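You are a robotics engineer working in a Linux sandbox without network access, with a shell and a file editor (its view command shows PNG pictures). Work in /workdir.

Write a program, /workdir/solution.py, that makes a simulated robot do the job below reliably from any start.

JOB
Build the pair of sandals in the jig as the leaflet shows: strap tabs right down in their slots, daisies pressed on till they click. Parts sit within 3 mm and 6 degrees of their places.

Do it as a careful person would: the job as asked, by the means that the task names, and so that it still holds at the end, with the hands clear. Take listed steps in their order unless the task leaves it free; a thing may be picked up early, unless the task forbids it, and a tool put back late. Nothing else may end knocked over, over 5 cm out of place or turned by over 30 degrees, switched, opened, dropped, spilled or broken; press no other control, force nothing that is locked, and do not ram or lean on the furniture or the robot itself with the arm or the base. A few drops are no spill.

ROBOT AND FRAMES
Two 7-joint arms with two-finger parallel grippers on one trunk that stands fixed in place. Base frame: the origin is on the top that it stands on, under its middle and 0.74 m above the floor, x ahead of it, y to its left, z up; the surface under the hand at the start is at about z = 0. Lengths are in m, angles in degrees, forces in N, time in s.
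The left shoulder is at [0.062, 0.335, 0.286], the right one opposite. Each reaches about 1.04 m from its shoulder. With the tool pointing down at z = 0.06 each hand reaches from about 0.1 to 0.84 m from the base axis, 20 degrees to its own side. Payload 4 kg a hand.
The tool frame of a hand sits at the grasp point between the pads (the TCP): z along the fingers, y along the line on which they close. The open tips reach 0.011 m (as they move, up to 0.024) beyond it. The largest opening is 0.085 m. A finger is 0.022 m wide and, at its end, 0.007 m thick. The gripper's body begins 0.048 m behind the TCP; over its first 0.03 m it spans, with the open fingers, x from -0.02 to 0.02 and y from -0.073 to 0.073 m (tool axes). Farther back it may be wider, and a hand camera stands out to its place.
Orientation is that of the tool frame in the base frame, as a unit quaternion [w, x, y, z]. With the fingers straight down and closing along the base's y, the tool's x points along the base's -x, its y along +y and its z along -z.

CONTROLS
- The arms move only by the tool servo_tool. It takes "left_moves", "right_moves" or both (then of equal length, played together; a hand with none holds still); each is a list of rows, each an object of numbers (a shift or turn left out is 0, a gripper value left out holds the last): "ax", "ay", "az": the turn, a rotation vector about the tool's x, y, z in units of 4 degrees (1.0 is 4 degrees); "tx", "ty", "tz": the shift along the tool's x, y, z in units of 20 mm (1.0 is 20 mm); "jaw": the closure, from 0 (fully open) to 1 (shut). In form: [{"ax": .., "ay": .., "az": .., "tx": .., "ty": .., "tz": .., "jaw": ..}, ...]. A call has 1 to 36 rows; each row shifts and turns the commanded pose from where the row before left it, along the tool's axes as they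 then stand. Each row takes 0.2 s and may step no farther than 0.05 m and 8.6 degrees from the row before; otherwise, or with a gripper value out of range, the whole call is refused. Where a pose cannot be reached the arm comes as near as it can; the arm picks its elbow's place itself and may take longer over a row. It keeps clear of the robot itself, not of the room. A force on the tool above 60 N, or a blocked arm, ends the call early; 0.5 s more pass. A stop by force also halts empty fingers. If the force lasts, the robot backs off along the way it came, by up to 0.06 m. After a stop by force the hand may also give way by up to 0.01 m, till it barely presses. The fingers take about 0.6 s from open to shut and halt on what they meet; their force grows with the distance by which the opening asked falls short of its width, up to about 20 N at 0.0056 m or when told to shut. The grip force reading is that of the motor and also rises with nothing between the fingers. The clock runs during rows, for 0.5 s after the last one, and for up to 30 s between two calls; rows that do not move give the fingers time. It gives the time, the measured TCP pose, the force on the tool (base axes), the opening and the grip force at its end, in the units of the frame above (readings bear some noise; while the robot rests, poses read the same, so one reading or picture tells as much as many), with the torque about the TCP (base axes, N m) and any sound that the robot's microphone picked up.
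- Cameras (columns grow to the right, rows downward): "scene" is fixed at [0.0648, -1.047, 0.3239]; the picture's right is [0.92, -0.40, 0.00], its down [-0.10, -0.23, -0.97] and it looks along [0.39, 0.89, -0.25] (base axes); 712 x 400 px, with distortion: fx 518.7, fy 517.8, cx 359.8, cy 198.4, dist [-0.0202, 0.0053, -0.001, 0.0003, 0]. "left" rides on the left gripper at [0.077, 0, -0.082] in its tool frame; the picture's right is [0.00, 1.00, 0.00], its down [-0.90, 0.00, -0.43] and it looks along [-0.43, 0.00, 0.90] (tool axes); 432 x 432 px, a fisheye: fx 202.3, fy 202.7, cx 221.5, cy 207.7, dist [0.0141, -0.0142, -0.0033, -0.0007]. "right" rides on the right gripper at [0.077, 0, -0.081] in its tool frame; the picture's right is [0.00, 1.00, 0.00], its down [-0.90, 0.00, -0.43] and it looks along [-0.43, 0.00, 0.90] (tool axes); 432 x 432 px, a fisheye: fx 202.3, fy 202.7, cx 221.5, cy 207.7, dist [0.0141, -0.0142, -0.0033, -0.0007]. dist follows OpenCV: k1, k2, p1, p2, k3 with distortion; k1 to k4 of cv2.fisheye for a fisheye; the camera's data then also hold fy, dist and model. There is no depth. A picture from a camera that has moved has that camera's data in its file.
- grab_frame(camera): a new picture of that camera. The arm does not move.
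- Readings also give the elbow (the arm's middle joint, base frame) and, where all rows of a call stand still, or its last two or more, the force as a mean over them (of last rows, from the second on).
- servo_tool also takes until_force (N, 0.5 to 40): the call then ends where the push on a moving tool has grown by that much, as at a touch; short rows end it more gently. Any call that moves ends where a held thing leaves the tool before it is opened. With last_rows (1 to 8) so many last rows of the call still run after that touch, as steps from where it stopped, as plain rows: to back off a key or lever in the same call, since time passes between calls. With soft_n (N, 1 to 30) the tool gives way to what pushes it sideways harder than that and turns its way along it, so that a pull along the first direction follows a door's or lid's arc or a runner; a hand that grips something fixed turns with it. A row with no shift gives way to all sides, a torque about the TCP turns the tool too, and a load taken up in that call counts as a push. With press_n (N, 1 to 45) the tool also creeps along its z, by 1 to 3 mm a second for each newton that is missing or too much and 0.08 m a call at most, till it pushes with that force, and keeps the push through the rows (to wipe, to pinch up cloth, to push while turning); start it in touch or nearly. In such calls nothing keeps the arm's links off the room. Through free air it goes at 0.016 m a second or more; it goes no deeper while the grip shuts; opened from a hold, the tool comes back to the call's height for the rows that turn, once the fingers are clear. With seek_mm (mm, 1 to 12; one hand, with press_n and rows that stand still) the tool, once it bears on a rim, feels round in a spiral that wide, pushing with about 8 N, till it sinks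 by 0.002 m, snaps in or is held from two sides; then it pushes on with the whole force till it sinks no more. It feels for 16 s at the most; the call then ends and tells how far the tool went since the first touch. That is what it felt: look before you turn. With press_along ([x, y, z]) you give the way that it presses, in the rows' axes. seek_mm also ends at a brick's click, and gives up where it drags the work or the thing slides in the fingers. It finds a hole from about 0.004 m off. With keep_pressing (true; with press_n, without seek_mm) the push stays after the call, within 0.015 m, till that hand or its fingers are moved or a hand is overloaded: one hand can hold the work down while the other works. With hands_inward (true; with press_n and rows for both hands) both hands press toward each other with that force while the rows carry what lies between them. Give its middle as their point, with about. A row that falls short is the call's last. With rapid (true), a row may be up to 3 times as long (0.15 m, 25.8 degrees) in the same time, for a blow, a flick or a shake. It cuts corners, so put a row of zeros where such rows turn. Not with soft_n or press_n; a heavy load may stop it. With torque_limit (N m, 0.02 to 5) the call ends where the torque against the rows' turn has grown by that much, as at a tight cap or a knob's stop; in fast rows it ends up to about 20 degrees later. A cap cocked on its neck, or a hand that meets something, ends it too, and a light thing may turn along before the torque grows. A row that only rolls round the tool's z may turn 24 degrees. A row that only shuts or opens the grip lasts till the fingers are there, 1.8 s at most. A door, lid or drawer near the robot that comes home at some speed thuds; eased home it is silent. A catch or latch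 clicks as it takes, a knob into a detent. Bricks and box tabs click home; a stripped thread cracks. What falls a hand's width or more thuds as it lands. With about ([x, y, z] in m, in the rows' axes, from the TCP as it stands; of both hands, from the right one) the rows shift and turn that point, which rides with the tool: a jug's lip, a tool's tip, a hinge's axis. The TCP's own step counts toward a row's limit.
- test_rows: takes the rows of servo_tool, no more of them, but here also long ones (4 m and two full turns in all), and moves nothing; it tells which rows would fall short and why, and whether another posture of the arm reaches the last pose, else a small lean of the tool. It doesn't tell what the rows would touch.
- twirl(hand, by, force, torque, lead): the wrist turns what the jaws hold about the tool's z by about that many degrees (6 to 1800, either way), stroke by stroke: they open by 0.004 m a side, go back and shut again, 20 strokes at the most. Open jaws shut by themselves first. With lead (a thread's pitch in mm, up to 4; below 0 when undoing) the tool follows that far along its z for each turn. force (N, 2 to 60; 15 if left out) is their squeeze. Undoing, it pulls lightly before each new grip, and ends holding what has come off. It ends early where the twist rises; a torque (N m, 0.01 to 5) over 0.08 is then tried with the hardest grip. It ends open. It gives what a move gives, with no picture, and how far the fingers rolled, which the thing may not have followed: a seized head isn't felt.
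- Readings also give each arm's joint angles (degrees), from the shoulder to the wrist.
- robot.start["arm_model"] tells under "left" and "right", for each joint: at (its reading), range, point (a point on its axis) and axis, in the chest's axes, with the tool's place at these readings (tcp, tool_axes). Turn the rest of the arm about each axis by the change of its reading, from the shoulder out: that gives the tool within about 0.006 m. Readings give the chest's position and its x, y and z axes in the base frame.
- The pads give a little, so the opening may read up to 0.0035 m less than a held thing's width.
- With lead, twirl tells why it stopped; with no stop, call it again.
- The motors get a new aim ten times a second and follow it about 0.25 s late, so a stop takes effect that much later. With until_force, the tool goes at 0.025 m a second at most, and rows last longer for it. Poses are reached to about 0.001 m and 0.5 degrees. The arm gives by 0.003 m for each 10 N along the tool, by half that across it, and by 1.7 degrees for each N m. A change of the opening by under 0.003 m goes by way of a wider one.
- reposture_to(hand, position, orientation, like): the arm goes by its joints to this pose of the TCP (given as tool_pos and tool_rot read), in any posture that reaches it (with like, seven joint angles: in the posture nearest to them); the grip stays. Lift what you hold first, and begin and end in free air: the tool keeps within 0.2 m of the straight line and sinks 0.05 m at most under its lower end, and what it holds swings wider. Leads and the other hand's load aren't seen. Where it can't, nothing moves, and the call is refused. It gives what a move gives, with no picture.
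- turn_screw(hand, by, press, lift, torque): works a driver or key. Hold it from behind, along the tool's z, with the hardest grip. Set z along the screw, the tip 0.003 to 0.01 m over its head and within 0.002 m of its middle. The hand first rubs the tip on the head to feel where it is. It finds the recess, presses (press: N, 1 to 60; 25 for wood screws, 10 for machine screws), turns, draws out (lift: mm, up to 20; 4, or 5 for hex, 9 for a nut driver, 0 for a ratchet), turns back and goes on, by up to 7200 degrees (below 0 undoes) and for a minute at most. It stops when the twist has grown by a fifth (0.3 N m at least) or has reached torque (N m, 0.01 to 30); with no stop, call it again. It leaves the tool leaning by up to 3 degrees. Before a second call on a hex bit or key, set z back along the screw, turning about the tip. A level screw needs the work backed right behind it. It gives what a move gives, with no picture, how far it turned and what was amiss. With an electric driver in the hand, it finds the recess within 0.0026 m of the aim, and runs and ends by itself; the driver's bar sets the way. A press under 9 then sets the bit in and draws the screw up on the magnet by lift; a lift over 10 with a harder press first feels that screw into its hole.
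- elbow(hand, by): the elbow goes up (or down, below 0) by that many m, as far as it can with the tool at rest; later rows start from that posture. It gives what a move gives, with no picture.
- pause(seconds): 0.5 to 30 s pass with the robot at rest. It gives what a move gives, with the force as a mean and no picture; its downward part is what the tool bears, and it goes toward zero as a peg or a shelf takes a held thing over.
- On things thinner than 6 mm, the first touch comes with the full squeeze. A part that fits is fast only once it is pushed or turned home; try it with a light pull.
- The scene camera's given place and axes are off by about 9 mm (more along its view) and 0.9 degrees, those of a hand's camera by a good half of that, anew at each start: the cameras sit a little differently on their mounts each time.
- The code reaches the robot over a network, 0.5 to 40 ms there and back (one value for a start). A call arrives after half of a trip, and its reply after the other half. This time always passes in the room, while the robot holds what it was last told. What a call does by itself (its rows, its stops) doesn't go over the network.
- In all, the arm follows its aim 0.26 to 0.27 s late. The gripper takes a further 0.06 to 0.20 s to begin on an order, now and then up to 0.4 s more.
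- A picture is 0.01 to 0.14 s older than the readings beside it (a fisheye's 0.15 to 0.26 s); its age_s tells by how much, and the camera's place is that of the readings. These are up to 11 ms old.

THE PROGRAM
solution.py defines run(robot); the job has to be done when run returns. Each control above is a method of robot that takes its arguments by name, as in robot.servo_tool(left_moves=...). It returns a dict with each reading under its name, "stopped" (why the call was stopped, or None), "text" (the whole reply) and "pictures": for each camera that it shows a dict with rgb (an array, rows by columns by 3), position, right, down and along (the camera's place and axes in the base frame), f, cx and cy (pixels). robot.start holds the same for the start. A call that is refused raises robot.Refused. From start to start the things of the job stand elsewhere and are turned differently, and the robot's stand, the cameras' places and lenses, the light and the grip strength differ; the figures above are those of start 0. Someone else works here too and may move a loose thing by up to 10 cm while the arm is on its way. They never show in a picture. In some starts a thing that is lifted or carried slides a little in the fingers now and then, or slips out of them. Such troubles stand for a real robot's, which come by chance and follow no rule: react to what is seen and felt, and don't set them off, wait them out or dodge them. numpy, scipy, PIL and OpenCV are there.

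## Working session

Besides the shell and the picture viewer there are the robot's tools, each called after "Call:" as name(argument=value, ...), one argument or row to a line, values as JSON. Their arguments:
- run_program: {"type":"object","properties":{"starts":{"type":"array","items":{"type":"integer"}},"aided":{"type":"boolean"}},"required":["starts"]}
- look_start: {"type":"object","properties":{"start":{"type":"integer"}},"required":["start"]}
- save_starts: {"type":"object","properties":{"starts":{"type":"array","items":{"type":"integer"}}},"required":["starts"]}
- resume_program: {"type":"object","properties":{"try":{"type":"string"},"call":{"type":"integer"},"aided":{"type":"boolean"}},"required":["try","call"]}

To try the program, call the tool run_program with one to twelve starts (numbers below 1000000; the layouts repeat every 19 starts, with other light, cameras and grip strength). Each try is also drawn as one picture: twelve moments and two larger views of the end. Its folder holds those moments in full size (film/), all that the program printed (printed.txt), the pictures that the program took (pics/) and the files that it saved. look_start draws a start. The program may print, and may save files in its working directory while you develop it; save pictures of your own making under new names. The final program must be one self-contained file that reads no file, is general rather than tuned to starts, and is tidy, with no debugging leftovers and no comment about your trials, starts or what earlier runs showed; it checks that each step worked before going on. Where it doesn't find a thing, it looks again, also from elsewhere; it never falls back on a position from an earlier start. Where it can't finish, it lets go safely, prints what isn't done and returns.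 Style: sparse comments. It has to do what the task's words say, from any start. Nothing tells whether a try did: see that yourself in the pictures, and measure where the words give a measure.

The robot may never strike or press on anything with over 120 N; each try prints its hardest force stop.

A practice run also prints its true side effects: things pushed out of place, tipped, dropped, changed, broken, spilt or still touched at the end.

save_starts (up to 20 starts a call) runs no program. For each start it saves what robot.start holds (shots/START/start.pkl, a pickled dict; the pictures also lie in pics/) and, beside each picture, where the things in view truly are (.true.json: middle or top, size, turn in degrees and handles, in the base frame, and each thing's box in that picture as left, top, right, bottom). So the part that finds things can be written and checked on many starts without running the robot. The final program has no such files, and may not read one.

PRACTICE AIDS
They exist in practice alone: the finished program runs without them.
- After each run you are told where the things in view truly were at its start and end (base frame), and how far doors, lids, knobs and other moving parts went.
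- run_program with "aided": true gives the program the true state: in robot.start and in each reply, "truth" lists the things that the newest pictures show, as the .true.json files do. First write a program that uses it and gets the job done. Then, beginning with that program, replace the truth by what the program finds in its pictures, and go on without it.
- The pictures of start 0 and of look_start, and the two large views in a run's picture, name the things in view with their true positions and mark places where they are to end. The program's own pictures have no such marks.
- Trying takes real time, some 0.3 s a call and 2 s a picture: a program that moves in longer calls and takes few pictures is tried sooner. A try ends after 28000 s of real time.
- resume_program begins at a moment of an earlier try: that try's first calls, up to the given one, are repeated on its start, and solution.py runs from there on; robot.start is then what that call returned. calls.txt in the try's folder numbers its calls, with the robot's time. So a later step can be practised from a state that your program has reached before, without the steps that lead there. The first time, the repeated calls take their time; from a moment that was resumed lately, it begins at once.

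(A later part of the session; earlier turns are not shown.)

View /workdir/v/a.png

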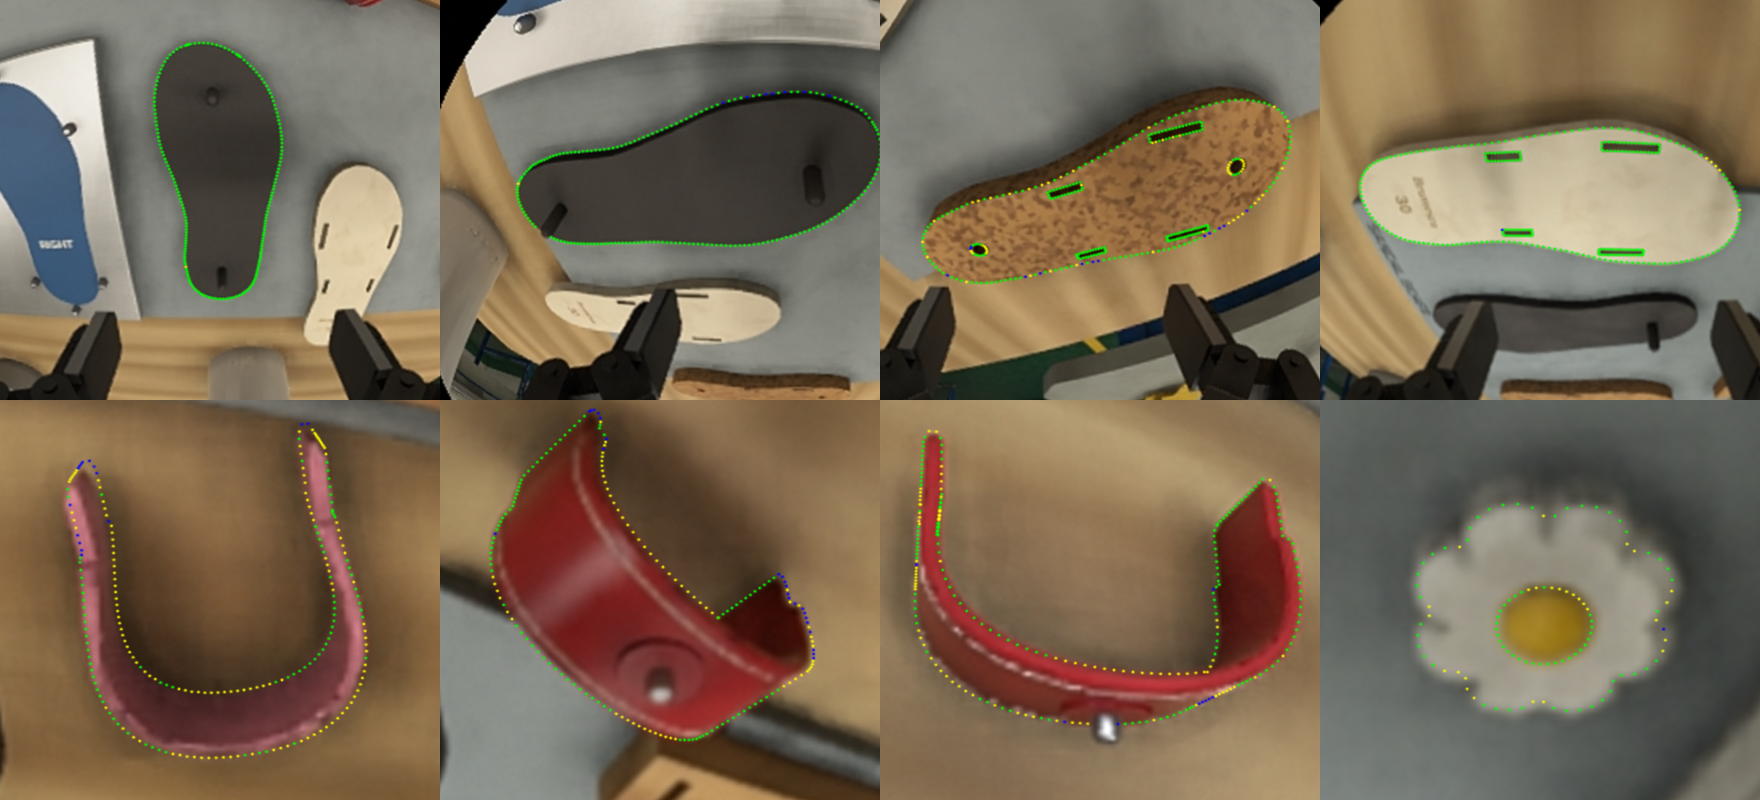

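```bash
cd /workdir && ls && wc -l src/* dev/*
```

```text
build.sh
dev
dump.py
pics
runs
shots
solution.py
src
start0
v
  382 src/10_geom.py
  236 src/20_vision.py
   49 dev/base0.py
    3 dev/cal0.pkl
   61 dev/cal0.py
   47 dev/cal1.py
    0 dev/cal5.pkl
    2 dev/cals.pkl
   19 dev/e1.py
   47 dev/e2.py
   21 dev/e3.py
   20 dev/e4.py
   37 dev/kin0.py
  618 dev/lib.py
   28 dev/tv.py
   55 dev/vis.py
 1625 total
```

```bash
cd /workdir && cat src/10_geom.py
```

```text
"""Builds the pair of sandals in the jig, in the order of the leaflet."""
from functools import lru_cache
from itertools import product

import cv2
import numpy as np
from scipy import ndimage
from scipy.interpolate import CubicSpline
from scipy.optimize import least_squares
from scipy.spatial import cKDTree
from scipy.spatial.transform import Rotation

MM = 1e-3
DEG = np.pi / 180
UP = np.array([0.0, 0.0, 1.0])
SIDES = {"left": 1, "right": -1}


# ---------------------------------------------------------------- poses

def unit(v):
    return v / (np.linalg.norm(v, axis=-1, keepdims=True) + 1e-12)


def make_pose(rotation, position):
    pose = np.eye(4)
    pose[:3, :3], pose[:3, 3] = rotation, position
    return pose


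def shift(x=0.0, y=0.0, z=0.0):
    return make_pose(np.eye(3), (x, y, z))


def turn(axis, degrees):
    i, j = {"x": (1, 2), "y": (2, 0), "z": (0, 1)}[axis]
    c, s = np.cos(degrees * DEG), np.sin(degrees * DEG)
    pose = np.eye(4)
    pose[i, i], pose[i, j], pose[j, i], pose[j, j] = c, -s, s, c
    return pose


def inverse(pose):
    return make_pose(pose[:3, :3].T, -pose[:3, 3] @ pose[:3, :3])


def transform(pose, points):
    return np.asarray(points, float) @ pose[:3, :3].T + pose[:3, 3]


def rotation_matrix(vector):
    return cv2.Rodrigues(np.array(vector, float))[0]


def rotation_vector(matrix):
    return Rotation.from_matrix(matrix).as_rotvec()


def nudged(pose, change):
    """The pose shifted by change[:3] and turned in place by change[3:6], in base axes."""
    return make_pose(rotation_matrix(change[3:6]) @ pose[:3, :3], pose[:3, 3] + change[:3])


def difference(pose, origin):
    return np.r_[pose[:3, 3] - origin[:3, 3], rotation_vector(pose[:3, :3] @ origin[:3, :3].T)]


def apart(a, b):
    """Distance and angle in degrees between two poses."""
    change = difference(a, b)
    return np.linalg.norm(change[:3]), np.linalg.norm(change[3:]) / DEG


def wrap(degrees):
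    return (degrees + 180) % 360 - 180


def heading(pose):
    return np.arctan2(pose[1, 0] - pose[0, 1], pose[0, 0] + pose[1, 1]) / DEG


def lean(pose):
    return np.arccos(np.clip(pose[2, 2], -1, 1)) / DEG


def levelled(pose, height=None):
    x, y, z = pose[:3, 3]
    return shift(x, y, z if height is None else height) @ turn("z", heading(pose))


# ---------------------------------------------------------------- shapes

def rectangle(x0, x1, y0, y1):
    return np.array([(x0, y0), (x1, y0), (x1, y1), (x0, y1)], float)


def circle(x, y, radius, corners=16):
    angles = np.arange(corners) * 2 * np.pi / corners
    return np.c_[x + radius * np.cos(angles), y + radius * np.sin(angles)]


def anticlockwise(outline):
    outline = np.asarray(outline, float)
    return outline if cv2.contourArea(outline.astype(np.float32), True) > 0 else outline[::-1]


def along_outline(outline, spacing):
    """Evenly spaced points on a closed outline, and their outward normals."""
    sides = np.roll(outline, -1, 0) - outline
    lengths = np.linalg.norm(sides, axis=1)
    ends = np.cumsum(lengths)
    count = max(4, round(ends[-1] / spacing))
    way = (np.arange(count) + 0.5) * ends[-1] / count
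    i = np.searchsorted(ends, way)
    points = outline[i] + sides[i] * (1 - (ends[i] - way) / lengths[i])[:, None]
    return points, unit(sides[i])[:, ::-1] * (1, -1)


def at_height(points, height):
    return np.c_[points, np.broadcast_to(height, len(points))]


class Prism:
    """An outline (mm) drawn out from low to high; axes names its two directions and the third."""

    def __init__(self, outline, low, high, axes="xyz"):
        self.outline, self.low, self.high = anticlockwise(outline) * MM, low * MM, high * MM
        self.order = ["xyz".index(axis) for axis in axes]
        self.back = np.argsort(self.order)
        self.sides = np.roll(self.outline, -1, 0) - self.outline
        self.least = np.r_[self.outline.min(0), self.low]
        self.most = np.r_[self.outline.max(0), self.high]

    def encloses(self, points):
        offset = points[:, None] - self.outline
        spans = (offset[..., 1] >= 0) != (offset[..., 1] >= self.sides[:, 1])
        cross = offset[..., 0] * self.sides[:, 1] - offset[..., 1] * self.sides[:, 0]
        return (spans & (cross * self.sides[:, 1] < 0)).sum(1) % 2 == 1

    def distance(self, points, within):
        """Signed distances; those above `within` are only lower bounds."""
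        points = points[:, self.order]
        beyond = np.maximum(self.least - points, points - self.most)
        result = np.linalg.norm(np.maximum(beyond, 0), axis=1)
        near = result <= within
        if near.any():
            flat = points[near, :2]
            offset = flat[:, None] - self.outline
            share = np.clip((offset * self.sides).sum(2) / (self.sides ** 2).sum(1), 0, 1)
            gap = np.sqrt(((offset - share[..., None] * self.sides) ** 2).sum(2).min(1))
            both = np.c_[np.where(self.encloses(flat), -gap, gap), beyond[near, 2]]
            result[near] = np.linalg.norm(np.maximum(both, 0), axis=1) + np.minimum(both.max(1), 0)
        return result

    def blocks(self, eye, targets):
        """Which of the sight lines from the eye to the targets pass through the prism."""
        eye = eye[self.order]
        ways = targets[:, self.order] - eye + 1e-12
        a, b = (self.least - eye) / ways, (self.most - eye) / ways
        enter, leave = np.minimum(a, b).max(1).clip(0), np.maximum(a, b).min(1).clip(None, 1)
        hit = enter < leave
        if hit.any():
            start = eye[:2] + ways[hit, :2] * enter[hit, None]
            run = ways[hit, :2] * (leave - enter)[hit, None]
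            offset = self.outline - start[:, None]
            det = run[:, :1] * self.sides[:, 1] - run[:, 1:] * self.sides[:, 0] + 1e-18
            t = (offset[..., 0] * self.sides[:, 1] - offset[..., 1] * self.sides[:, 0]) / det
            s = (offset[..., 0] * run[:, 1:] - offset[..., 1] * run[:, :1]) / det
            hit[hit] = ((t >= 0) & (t <= 1) & (s >= 0) & (s <= 1)).any(1) | self.encloses(start)
        return hit

    def skin(self, spacing):
        """Points all over the surface."""
        ring = along_outline(self.outline, spacing)[0]
        if len(self.outline) <= 8:
            ring = np.vstack([ring, self.outline])
        xs, ys, zs = (np.linspace(a, b, int(np.ceil((b - a) / spacing)) + 1)
                      for a, b in zip(self.least, self.most))
        mesh = np.array(list(product(xs[1:-1], ys[1:-1]))).reshape(-1, 2)
        mesh = mesh[self.encloses(mesh)]
        layers = [at_height(ring, z) for z in zs] + [at_height(mesh, z) for z in zs[[0, -1]]]
        return np.vstack(layers)[:, self.back]

    def edges(self, spacing):
        """Rows of point, tangent and the normals of the two faces that meet there."""
        rows = [rim_edges(self.outline, self.high, spacing),
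                rim_edges(self.outline, self.low, spacing, facing=-1)]
        normals = at_height(unit(self.sides)[:, ::-1] * (1, -1), 0)
        upright = np.tile(UP, (len(normals), 1))
        for z in np.arange(self.low + spacing / 2, self.high, spacing):
            rows.append(np.stack(
                [at_height(self.outline, z), upright, normals, np.roll(normals, 1, 0)], 1))
        return np.vstack(rows)[..., self.back]


def rim_edges(outline, height, spacing, facing=1, outward=1):
    points, normals = along_outline(anticlockwise(outline), spacing)
    normals = at_height(normals * outward, 0)
    faces = np.tile(UP * facing, (len(points), 1))
    return np.stack([at_height(points, height), np.cross(faces, normals), faces, normals], 1)


def box(x0, x1, y0, y1, z0, z1):
    return Prism(rectangle(x0, x1, y0, y1), z0, z1)


class Edges:
    """Edges to look for: a "silhouette", the "rim" of a top face, or the rim of a dark "hole"."""

    def __init__(self, style, material, rows):
        self.style, self.material, self.rows = style, material, np.vstack(rows)


def silhouette(material, prisms, spacing):
    return Edges("silhouette", material, [prism.edges(spacing * MM) for prism in prisms])


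def rims(material, outlines, height, spacing, style="rim"):
    outward = -1 if style == "hole" else 1
    return Edges(style, material, [
        rim_edges(outline * MM, height * MM, spacing * MM, outward=outward) for outline in outlines])


class Shape:
    """A rigid body; x points to the toe and z up, from the underside, as it sits in the sandal."""

    def __init__(self, prisms, edges=(), spacing=6):
        self.prisms, self.edges = prisms, edges
        self.skin = np.vstack([prism.skin(spacing * MM) for prism in prisms])
        self.least, self.most = self.skin.min(0), self.skin.max(0)
        self.middle = (self.least + self.most) / 2
        self.radius = np.linalg.norm(self.skin - self.middle, axis=1).max()

    def blocks(self, eye, targets):
        return np.any([prism.blocks(eye, targets) for prism in self.prisms], 0)


# Measures of the kit in mm; the right foot mirrors the left.
FOOT = [
    (97.6, -12.5), (95.8, -0.8), (90.2, 10.1), (82.1, 18.9), (72.5, 26.7), (60.7, 32.1),
    (51.6, 35.0), (39.3, 37.9), (26.0, 38.2), (15.4, 36.8), (4.3, 35.3), (-7.5, 33.6),
    (-18.3, 32.4), (-29.1, 32.2), (-40.7, 31.7), (-51.7, 31.5), (-63.2, 30.6), (-75.4, 29.2),
    (-87.2, 24.0), (-95.5, 13.9), (-97.5, 1.5), (-94.7, -9.9), (-87.3, -18.5), (-77.7, -23.3),
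    (-66.9, -24.9), (-55.7, -26.1), (-44.5, -25.1), (-33.3, -23.8), (-21.9, -23.1), (-10.5, -24.4),
    (0.5, -26.9), (11.6, -29.6), (22.3, -33.0), (33.2, -36.2), (44.3, -37.7), (55.5, -38.3),
    (66.6, -38.1), (77.2, -35.6), (87.3, -31.1), (94.8, -23.4)]
FOOT_APART = 55.45
PINS = [(-102.6, 56.3), (102.6, 44.7), (-68.7, 91), (-68.7, 25.6), (58.3, 94.3), (65, 12.4)]
PEGS = [(66.5, -4.4), (-66.5, 2.7)]
THICKNESS = {"board": 9.2, "jig": 12, "sole": 7, "cork": 16, "footbed": 9}
TAB_LENGTH = 14
STUD_FOOT, STUD_TOP = 45.7, 51
STRAPS = {
    "toe strap": dict(place=(39.5, 0.2), width=28, tab=22, arch=[
        (30, 14), (30.5, 21), (29.8, 28), (26.5, 34.5), (19.5, 39.8), (10, 42.7), (0, 43.5)]),
    "instep strap": dict(place=(-12.5, 4.6), width=20, tab=14, arch=[
        (21.4, 14), (23.0, 24), (24.7, 35), (24.3, 45), (20.5, 53), (11.5, 58.8), (0, 60.4)]),
}


def foot_outline(side):
    knots = np.array(FOOT + FOOT[:1])
    spline = CubicSpline(np.arange(len(knots)), knots, bc_type="periodic")
    return spline(np.arange(0, len(FOOT), 0.5)) * (1, side)


def board_shape():
    plate = rectangle(-162.5, 162.5, -450, 450)
    holders = [box(117.5, 152.5, y - 42, y + 42, 0, 25) for y in (-340, -220, 220, 340)]
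    return Shape([Prism(plate, 0, THICKNESS["board"])] + holders,
                 [rims("board", [plate], THICKNESS["board"], 10)], spacing=40)


def leaflet_shape():
    base = box(-96.5, 96.5, -210, 210, 0, 2)
    sheet = Prism([(-96.5, 0), (-93, 0), (47.5, 264), (44.5, 265)], -210, 210, "xzy")
    prop = Prism([(-93, 0), (96.5, 0), (47.5, 264)], -130, 130, "xzy")
    return Shape([base, sheet, prop], [silhouette("paper", [base, sheet], 8)], spacing=40)


def jig_shape():
    top = THICKNESS["jig"]
    plate = rectangle(-118, 112, -115, 115)
    pins = [Prism(circle(x, y * side, 4, 10), top, top + 8) for x, y in PINS for side in (1, -1)]
    prints = [foot_outline(side) + (0, side * FOOT_APART) for side in (1, -1)]
    return Shape([Prism(plate, 0, top)] + pins, [rims("blue", prints, top, 2.5)], spacing=20)


def layer_shape(kind, side):
    top = THICKNESS[kind]
    body = Prism(foot_outline(side), 0, top)
    if kind == "sole":
        pegs = [Prism(circle(x, y * side, 4, 10), top, 28) for x, y in PEGS]
        return Shape([body] + pegs, [silhouette(kind, [body], 2.5)], spacing=9)
    holes = [circle(x, y * side, 4.4) for x, y in PEGS] if kind == "cork" else []
    for strap, leg in product(STRAPS.values(), (1, -1)):
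        x, y = strap["place"][0], side * strap["place"][1] + leg * strap["arch"][0][0]
        half = strap["tab"] / 2 + 0.5
        holes.append(rectangle(x - half, x + half, y - 2, y + 2))
    edges = [rims(kind, [foot_outline(side)], top, 3), rims(kind, holes, top, 1.5, "hole")]
    return Shape([body], edges, spacing=9)


def strap_shape(kind):
    strap = STRAPS[kind]
    half = np.array(strap["arch"])
    knots = np.vstack([half, half[-2::-1] * (-1, 1)])
    way = np.r_[0, np.cumsum(np.linalg.norm(np.diff(knots, axis=0), axis=1))]
    spline, steps = CubicSpline(way, knots), np.linspace(0, way[-1], 33)
    across = 1.5 * unit(spline(steps, 1))[:, ::-1] * (1, -1)
    band = np.vstack([spline(steps) + across, (spline(steps) - across)[::-1]])
    prisms = [Prism(band, -strap["width"] / 2, strap["width"] / 2, "yzx")]
    tab = np.array([(-1.5, TAB_LENGTH), (-1.5, 2), (-0.5, 0), (0.5, 0), (1.5, 2), (1.5, TAB_LENGTH)])
    for leg in (1, -1):
        prisms.append(Prism(tab + (leg * half[0, 0], 0), -strap["tab"] / 2, strap["tab"] / 2, "yzx"))
    edges = [silhouette("strap", prisms, 1.5)]
    if kind == "toe strap":
        prisms += [Prism(circle(0, 0, 8), STUD_FOOT - 2, STUD_FOOT),
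                   Prism(circle(0, 0, 2.3, 10), STUD_FOOT, STUD_TOP)]
    return Shape(prisms, edges, spacing=5)


def daisy_shape():
    angles = np.arange(48) * 7.5 * DEG
    off_petal = (angles + 22.5 * DEG) % (45 * DEG) - 22.5 * DEG
    radii = 9.6 * np.cos(off_petal) + np.sqrt(4.6 ** 2 - (9.6 * np.sin(off_petal)) ** 2)
    petals = np.c_[radii * np.cos(angles), radii * np.sin(angles)]
    edges = [rims("petal", [petals], 6.5, 1.5), rims("yolk", [circle(0, 0, 5, 32)], 8.8, 0.8)]
    return Shape([Prism(petals, 0, 7), Prism(circle(0, 0, 4), 7, 8.7)], edges, spacing=4)


@lru_cache(maxsize=None)
def shape_of(kind, side=0):
    if kind in STRAPS:
        return strap_shape(kind)
    if side:
        return layer_shape(kind, side)
    return {"board": board_shape, "leaflet": leaflet_shape, "jig": jig_shape,
            "daisy": daisy_shape}[kind]()


def tip_reach(opening):
    """How far the finger tips stand beyond the TCP."""
    return np.sqrt(0.0575 ** 2 - (opening / 2 - 0.0055) ** 2) - 0.0332


@lru_cache(maxsize=None)
def hand_shape(opening_mm):
    """Fingers, palm and camera in the tool frame."""
    y, z = opening_mm / 2, tip_reach(opening_mm * MM) / MM
    knuckle = (np.interp(opening_mm, (0, 42, 85), (64, 70, 72)), -64 - opening_mm / 3.4)
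    pad = [(y, z), (y + 7, z), (y + 7, z - 5), (y + 13, z - 7), (y + 14, z - 38), (y, z - 38)]
    link = [(y + 1, z - 37), (y + 31, z - 42), knuckle, (knuckle[0] - 8, knuckle[1] - 6), (8, -84)]
    prisms = [Prism(np.array(outline) * (side, 1), -half, half, "yzx")
              for outline, half in ((pad, 11), (link, 19.5)) for side in (1, -1)]
    palm = [(-25, -48), (25, -48), (43, -80), (43, -100), (-43, -100), (-43, -80)]
    return Shape(prisms + [Prism(palm, -22, 22, "yzx"), box(-57, 34, -20, 20, -122, -80)], spacing=8)


class Thing:
    def __init__(self, kind, pose, side=0):
        self.kind, self.pose, self.side = kind, pose, side
        self.shape = shape_of(kind, side)
        self.fitted = False

    @property
    def middle(self):
        return transform(self.pose, self.shape.middle)

    def blocks(self, eye, targets):
        local = inverse(self.pose)
        return self.shape.blocks(transform(local, eye), transform(local, targets))

    def gap(self, points, radii, within):
        """The least distance from the given balls to this thing, or `within` if that is less."""
        local = transform(inverse(self.pose), points)
        near = np.maximum(self.shape.least - local, local - self.shape.most).max(1) < radii + within
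        if not near.any():
            return within
        local, radii = local[near], radii[near]
        return min(within, *((prism.distance(local, radii + within) - radii).min()
                             for prism in self.shape.prisms))
```

```bash
cd /workdir && cat src/20_vision.py; cat build.sh; cat dev/tv.py
```

```text
# ---------------------------------------------------------------- pictures

# Ranges of redness, yellowness and lightness (logarithmic; see Shot.tones).
MATERIALS = {
    "blue": ((-0.3, 0.12), (-0.8, -0.16), (-1.2, 0.5)),
    "board": ((-0.1, 0.1), (-0.14, 0.13), (-0.45, 0.25)),
    "plate": ((-0.1, 0.12), (-0.14, 0.1), (0.1, 2)),
    "paper": ((-0.1, 0.12), (-0.1, 0.2), (-0.8, 2)),
    "wood": ((-0.1, 0.15), (0.23, 0.9), (-0.9, 0.5)),
    "sole": ((-0.06, 0.2), (-0.12, 0.2), (-4, -0.35)),
    "cork": ((-0.04, 0.22), (0.26, 1.0), (-0.8, 0.5)),
    "footbed": ((-0.1, 0.12), (-0.02, 0.24), (0.08, 2)),
    "strap": ((0.25, 4), (-0.5, 0.6), (-4, 2)),
    "petal": ((-0.1, 0.14), (-0.12, 0.2), (0.05, 2)),
    "yolk": ((-1.5, -0.07), (0.36, 4), (-0.7, 2)),
}
SOFTNESS = np.array([0.05, 0.06, 0.25])
CAMERA = make_pose(np.array([[0, -0.9027, -0.4303], [1, 0, 0], [0, -0.4303, 0.9027]]),
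                   (0.077, 0, -0.0815))


def likeness(tones, material):
    low, high = np.transpose(MATERIALS[material])
    inside = np.minimum(tones - low, high - tones) / SOFTNESS
    return np.clip(0.5 + inside, 0, 1).prod(-1)


def sample(image, pixels, interpolation=cv2.INTER_LINEAR):
    return cv2.remap(image, np.ascontiguousarray(pixels, np.float32), None, interpolation)


def reported_pose(picture):
    axes = np.transpose([picture["right"], picture["down"], picture["along"]])
    return make_pose(Rotation.from_matrix(axes).as_matrix(), picture["position"])


class Mount:
    """A hand camera's stated pose in the tool frame, and how far it really sits from that."""

    def __init__(self, picture, tool_position):
        axes = Rotation.from_matrix(CAMERA[:3, :3]).as_matrix()
        camera = reported_pose(picture)
        self.stated = make_pose(axes, (camera[:3, 3] - tool_position) @ camera[:3, :3] @ axes.T)
        self.error = np.eye(4)


class Shot:
    """A picture from a hand's fisheye camera."""

    def __init__(self, picture, mount, opening):
        self.rgb = np.asarray(picture["rgb"], np.float32)
        self.focal = np.array([picture["f"], picture["fy"]])
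        self.centre = np.array([picture["cx"], picture["cy"]])
        self.bend = np.r_[picture["dist"][::-1], 1]
        self.mount, self.reported = mount, reported_pose(picture)
        self.tool = self.reported @ inverse(mount.stated)
        self.hand = hand_shape(int(np.clip(round(opening / MM), 0, 85)))
        x, y = self.centre.astype(int)
        self.level = np.log(np.median(self.rgb[y - 140:y + 20, x - 150:x + 150, 1]) + 6)

    @property
    def pose(self):
        return self.reported @ self.mount.error

    @property
    def eye(self):
        return self.pose[:3, 3]

    def project(self, points, pose=None):
        local = transform(inverse(self.pose if pose is None else pose), points)
        off_axis = np.linalg.norm(local[..., :2], axis=-1) + 1e-12
        angle = np.minimum(np.arctan2(off_axis, local[..., 2]), 1.3)
        scale = angle * np.polyval(self.bend, angle ** 2) / off_axis
        return local[..., :2] * scale[..., None] * self.focal + self.centre

    def rays(self, pixels):
        flat = (pixels - self.centre) / self.focal
        bent = angle = np.linalg.norm(flat, axis=-1, keepdims=True) + 1e-12
        for _ in range(5):
            angle = bent / np.polyval(self.bend, np.minimum(angle, 1.3) ** 2)
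        local = np.concatenate([flat / bent * np.sin(angle), np.cos(angle)], -1)
        return local @ self.pose[:3, :3].T

    def tones(self, rgb):
        red, green, blue = np.moveaxis(np.log(np.maximum(rgb, 0) + 6), -1, 0)
        return np.stack([red - green + 0.65 * (blue - green) + 0.04, green - blue,
                         green - self.level], -1)

    def shows(self, points, things=()):
        """Which points are in the picture and hidden neither by the hand nor by the things."""
        pixels = self.project(points)
        seen = np.linalg.norm((pixels - self.centre) / self.focal, axis=1) < 1.04
        seen &= ((pixels > 4) & (pixels < np.array(self.rgb.shape[1::-1]) - 5)).all(1)
        local = inverse(self.tool)
        seen[seen] = ~self.hand.blocks(transform(local, self.eye), transform(local, points[seen]))
        for thing in things:
            ends = points[seen] + 3 * MM * unit(self.eye - points[seen])
            seen[seen] = ~thing.blocks(self.eye, ends)
        return seen


# ---------------------------------------------------------------- fitting shapes to edges

def visible_edges(shot, shape, edges, pose, others):
    """The edge points that this picture should show, their pixels and outward normals."""
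    eye = transform(inverse(pose), shot.eye)
    sight = unit(eye - edges.rows[:, 0])
    first, second = (sight * edges.rows[:, 2]).sum(1), (sight * edges.rows[:, 3]).sum(1)
    keep = first * second < 0 if edges.style == "silhouette" else first > 0.25
    points, tangents, face, flank = np.moveaxis(edges.rows[keep], 1, 0)
    outward = unit(np.cross(tangents, sight[keep]))
    guide = face + flank if edges.style == "silhouette" else flank
    outward *= np.sign((outward * guide).sum(1))[:, None]
    pixel = np.linalg.norm(eye - points, axis=1, keepdims=True) / shot.focal[0]
    keep = np.ones(len(points), bool)
    for margin in (-3, 3):
        way = outward if edges.style == "silhouette" else flank
        keep[keep] = shot.shows(transform(pose, (points + margin * pixel * way)[keep]), others)
    if edges.style == "silhouette":
        for margin in (0.3, 2.5):
            beside = (points + margin * pixel * outward)[keep]
            keep[keep] = ~shape.blocks(eye, eye + 4 * (beside - eye))
    points, tangents, outward = points[keep], tangents[keep], outward[keep]
    pixels = shot.project(transform(pose, points))
    normals = unit(shot.project(transform(pose, points + 1e-4 * tangents)) - pixels)[:, ::-1] * (1, -1)
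    beside = shot.project(transform(pose, points + 1e-4 * outward)) - pixels
    return points, pixels, normals * np.sign((normals * beside).sum(1))[:, None]


def find_edges(shot, edges, pixels, normals, reach):
    """Offsets along the normals to the most fitting step in the picture, and which are sound."""
    steps = np.arange(-reach - 3, reach + 3.01, 0.5)
    rgb = sample(shot.rgb, pixels[:, None] + normals[:, None] * steps[:, None], cv2.INTER_CUBIC)
    tones = shot.tones(ndimage.gaussian_filter1d(rgb, 0.8, axis=1))
    alike = likeness(tones, edges.material)
    inner, outer = np.roll(alike, 3, 1), np.roll(alike, -4, 1)
    slope = np.gradient(tones, 0.5, axis=1)
    if edges.style == "hole":
        strength = -slope[..., 2] * 0.5
    elif edges.material == "strap":
        strength = -slope[..., 0] * 2
    elif edges.material == "yolk":
        strength = -slope[..., 1]
    elif edges.material in ("sole", "blue"):
        strength = slope[..., 2] + np.abs(slope[..., 1])
    else:
        strength = np.linalg.norm(slope * (2, 1.5, 1), axis=2)
    strength = np.maximum(strength, 0)
    score = strength / (strength + 0.12) * (0.1 + 0.9 * inner) * (1 - 0.6 * outer)
    score *= 1 - 0.4 * (steps / (reach + 1)) ** 2
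    peak = (strength >= np.roll(strength, 1, 1)) & (strength >= np.roll(strength, -1, 1))
    score *= peak & (np.abs(steps) <= reach)
    rows, best = np.arange(len(pixels)), score.argmax(1).clip(6, len(steps) - 7)

    # Blur mixes light, not pixel values, so the exact place is taken in linear light.
    light = (np.maximum(rgb, 0) / 255) ** 2.2
    contrast = light[rows, best + 4] - light[rows, best - 4]
    rise = ndimage.gaussian_filter1d((light * contrast[:, None]).sum(2), 1.3, axis=1, order=1)
    top = best - 2 + rise[rows[:, None], best[:, None] + np.arange(-2, 3)].argmax(1)
    a, b, c = rise[rows, top - 1], rise[rows, top], rise[rows, top + 1]
    fraction = np.clip(0.5 * (a - c) / np.minimum(a - 2 * b + c, -1e-12), -0.5, 0.5)
    return steps[top] + 0.5 * fraction, score[rows, best] > 0.12


def match_edges(shot, shape, pose, reach, others=()):
    """Model points with the pixels and normals of their edges, and how many were looked for."""
    matches, expected = [np.zeros((0, 7))], 0
    for edges in shape.edges:
        points, pixels, normals = visible_edges(shot, shape, edges, pose, others)
        if len(points):
            offsets, sound = find_edges(shot, edges, pixels, normals, reach)
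            matches.append(np.c_[points, pixels + normals * offsets[:, None], normals][sound])
            expected += len(points)
    return np.vstack(matches), expected


def misses(shot, matches, pose, camera=None):
    pixels = shot.project(transform(pose, matches[:, :3]), camera)
    return ((pixels - matches[:, 3:5]) * matches[:, 5:]).sum(1)


def leeway(across, up, tilt, yaw):
    """How far a pose may plausibly be off, from mm and degrees."""
    return np.array([across * MM, across * MM, up * MM, tilt * DEG, tilt * DEG, yaw * DEG])


LOOSE = leeway(30, 10, 15, 30)
LYING = leeway(30, 0.02, 0.01, 30)


class Fit:
    """Draws a shape onto its edges in the pictures; quality is the share of them that agree."""

    def __init__(self, shape, shots, guess, spread=LOOSE, reaches=(6, 3, 2), others=()):
        self.pose, self.quality, self.count = guess, 0.0, 0
        change = np.zeros(6)
        for reach in reaches:
            found = [match_edges(shot, shape, self.pose, reach, others) for shot in shots]

            def errors(change):
                pose = nudged(guess, change)
                return np.concatenate([misses(shot, matches, pose)
                                       for shot, (matches, _) in zip(shots, found)])

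            for scale in (0.6, 0.4, 0.25, 0.2):
                miss = errors(change)
                slope = np.transpose([errors(change + 1e-5 * d) - miss for d in np.eye(6)]) / 1e-5
                weighted = slope.T / (1 + (miss / (scale * reach)) ** 2) / reach ** 2
                change -= np.linalg.solve(weighted @ slope + np.diag(spread ** -2),
                                          weighted @ miss + change * spread ** -2)
            self.pose = nudged(guess, change)
        self.count = sum(expected for _, expected in found)
        self.quality = np.exp(-errors(change) ** 2).sum() / max(self.count, 30)


def calibrate(mount, shots, jig):
    """Finds how the camera sits on the hand from several views of the jig's footprints."""
    shape, values = shape_of("jig"), np.zeros(10)
    spread = np.r_[leeway(8, 8, 1, 1), 0.05, 0.05, 0.3 * MM, 0.5]

    def poses(values):
        return nudged(np.eye(4), values), nudged(jig, np.r_[values[6:9], 0, 0, values[9]])

    def errors(values):
        error, pose = poses(values)
        return np.concatenate([misses(shot, matches, pose, shot.reported @ error)
                               for shot, (matches, _) in zip(shots, found)] + [values / spread])

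    for reach in (24, 12, 5, 2.5, 2):
        found = [match_edges(shot, shape, poses(values)[1], reach) for shot in shots]
        values = least_squares(errors, values, loss="cauchy", f_scale=reach / 6, x_scale=MM).x
        mount.error = poses(values)[0]
    quality = np.exp(-errors(values) ** 2).sum() / max(sum(n for _, n in found), 300)
    return poses(values)[1], quality
#!/bin/bash
cd /workdir; cat src/*.py > dev/lib.py
if [ -n "$1" ]; then cat src/*.py "$@" > solution.py; else cp dev/lib.py solution.py; fi
import sys,pickle,time,glob;sys.path.insert(0,'/workdir/dev')
from lib import *
import lib
from vis import load,grid
np.set_printoptions(precision=2,suppress=True,linewidth=170)
def mounts(start): return {h:Mount(start['pictures'][h],np.array(start[h+'_tool_pos'])) for h in SIDES}
def show(T): return '[%.1f %.1f %.1f] yaw %.1f lean %.1f'%(*T[:3,3]*1000,heading(T),lean(T))
def overlay(shot,shape,pose,k=3,size=None,others=(),reach=2):
    im=cv2.resize(shot.rgb[...,::-1].astype(np.uint8),None,fx=k,fy=k,interpolation=cv2.INTER_CUBIC)
    for e in shape.edges:
        P,px,n=visible_edges(shot,shape,e,pose,others)
        if not len(P): continue
        off,ok=find_edges(shot,e,px,n,reach)
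        for p,o,g in zip(px,off,ok):
            cv2.circle(im,tuple(int(round(v*8)) for v in (p+0.5)*k-0.5),6,(0,255,0) if g and abs(o)<0.7 else (0,255,255) if g else (255,0,0),-1,cv2.LINE_AA,3)
    if size:
        c=shot.project(transform(pose,shape.middle))*k; im=cv2.getRectSubPix(im,size,tuple(float(round(v)) for v in c))
    return im
def closeups():
    S={}
    for run,st,n,x0 in (('004_start0',0,8,[0.289,-0.11]),('005_start4',4,4,[0.339,-0.01])):
        M=mounts(load(f'/workdir/shots/{st}/start.pkl'))
        for f in glob.glob(f'/workdir/runs/{run}/*.pkl'):
            p=load(f); S[st,f.split('/')[-1][:-4]]=Shot(p,M[p['hand']],p['width'])
        for h in SIDES:
            T,q=calibrate(M[h],[S[st,f'jig_{h}{i}'] for i in range(n)],shift(*x0,0.0092))
            print(h,show(T),'%.2f'%q,difference(M[h].error,np.eye(4))*1000,M[h].stated[:3,3]*1000)
    return S
```

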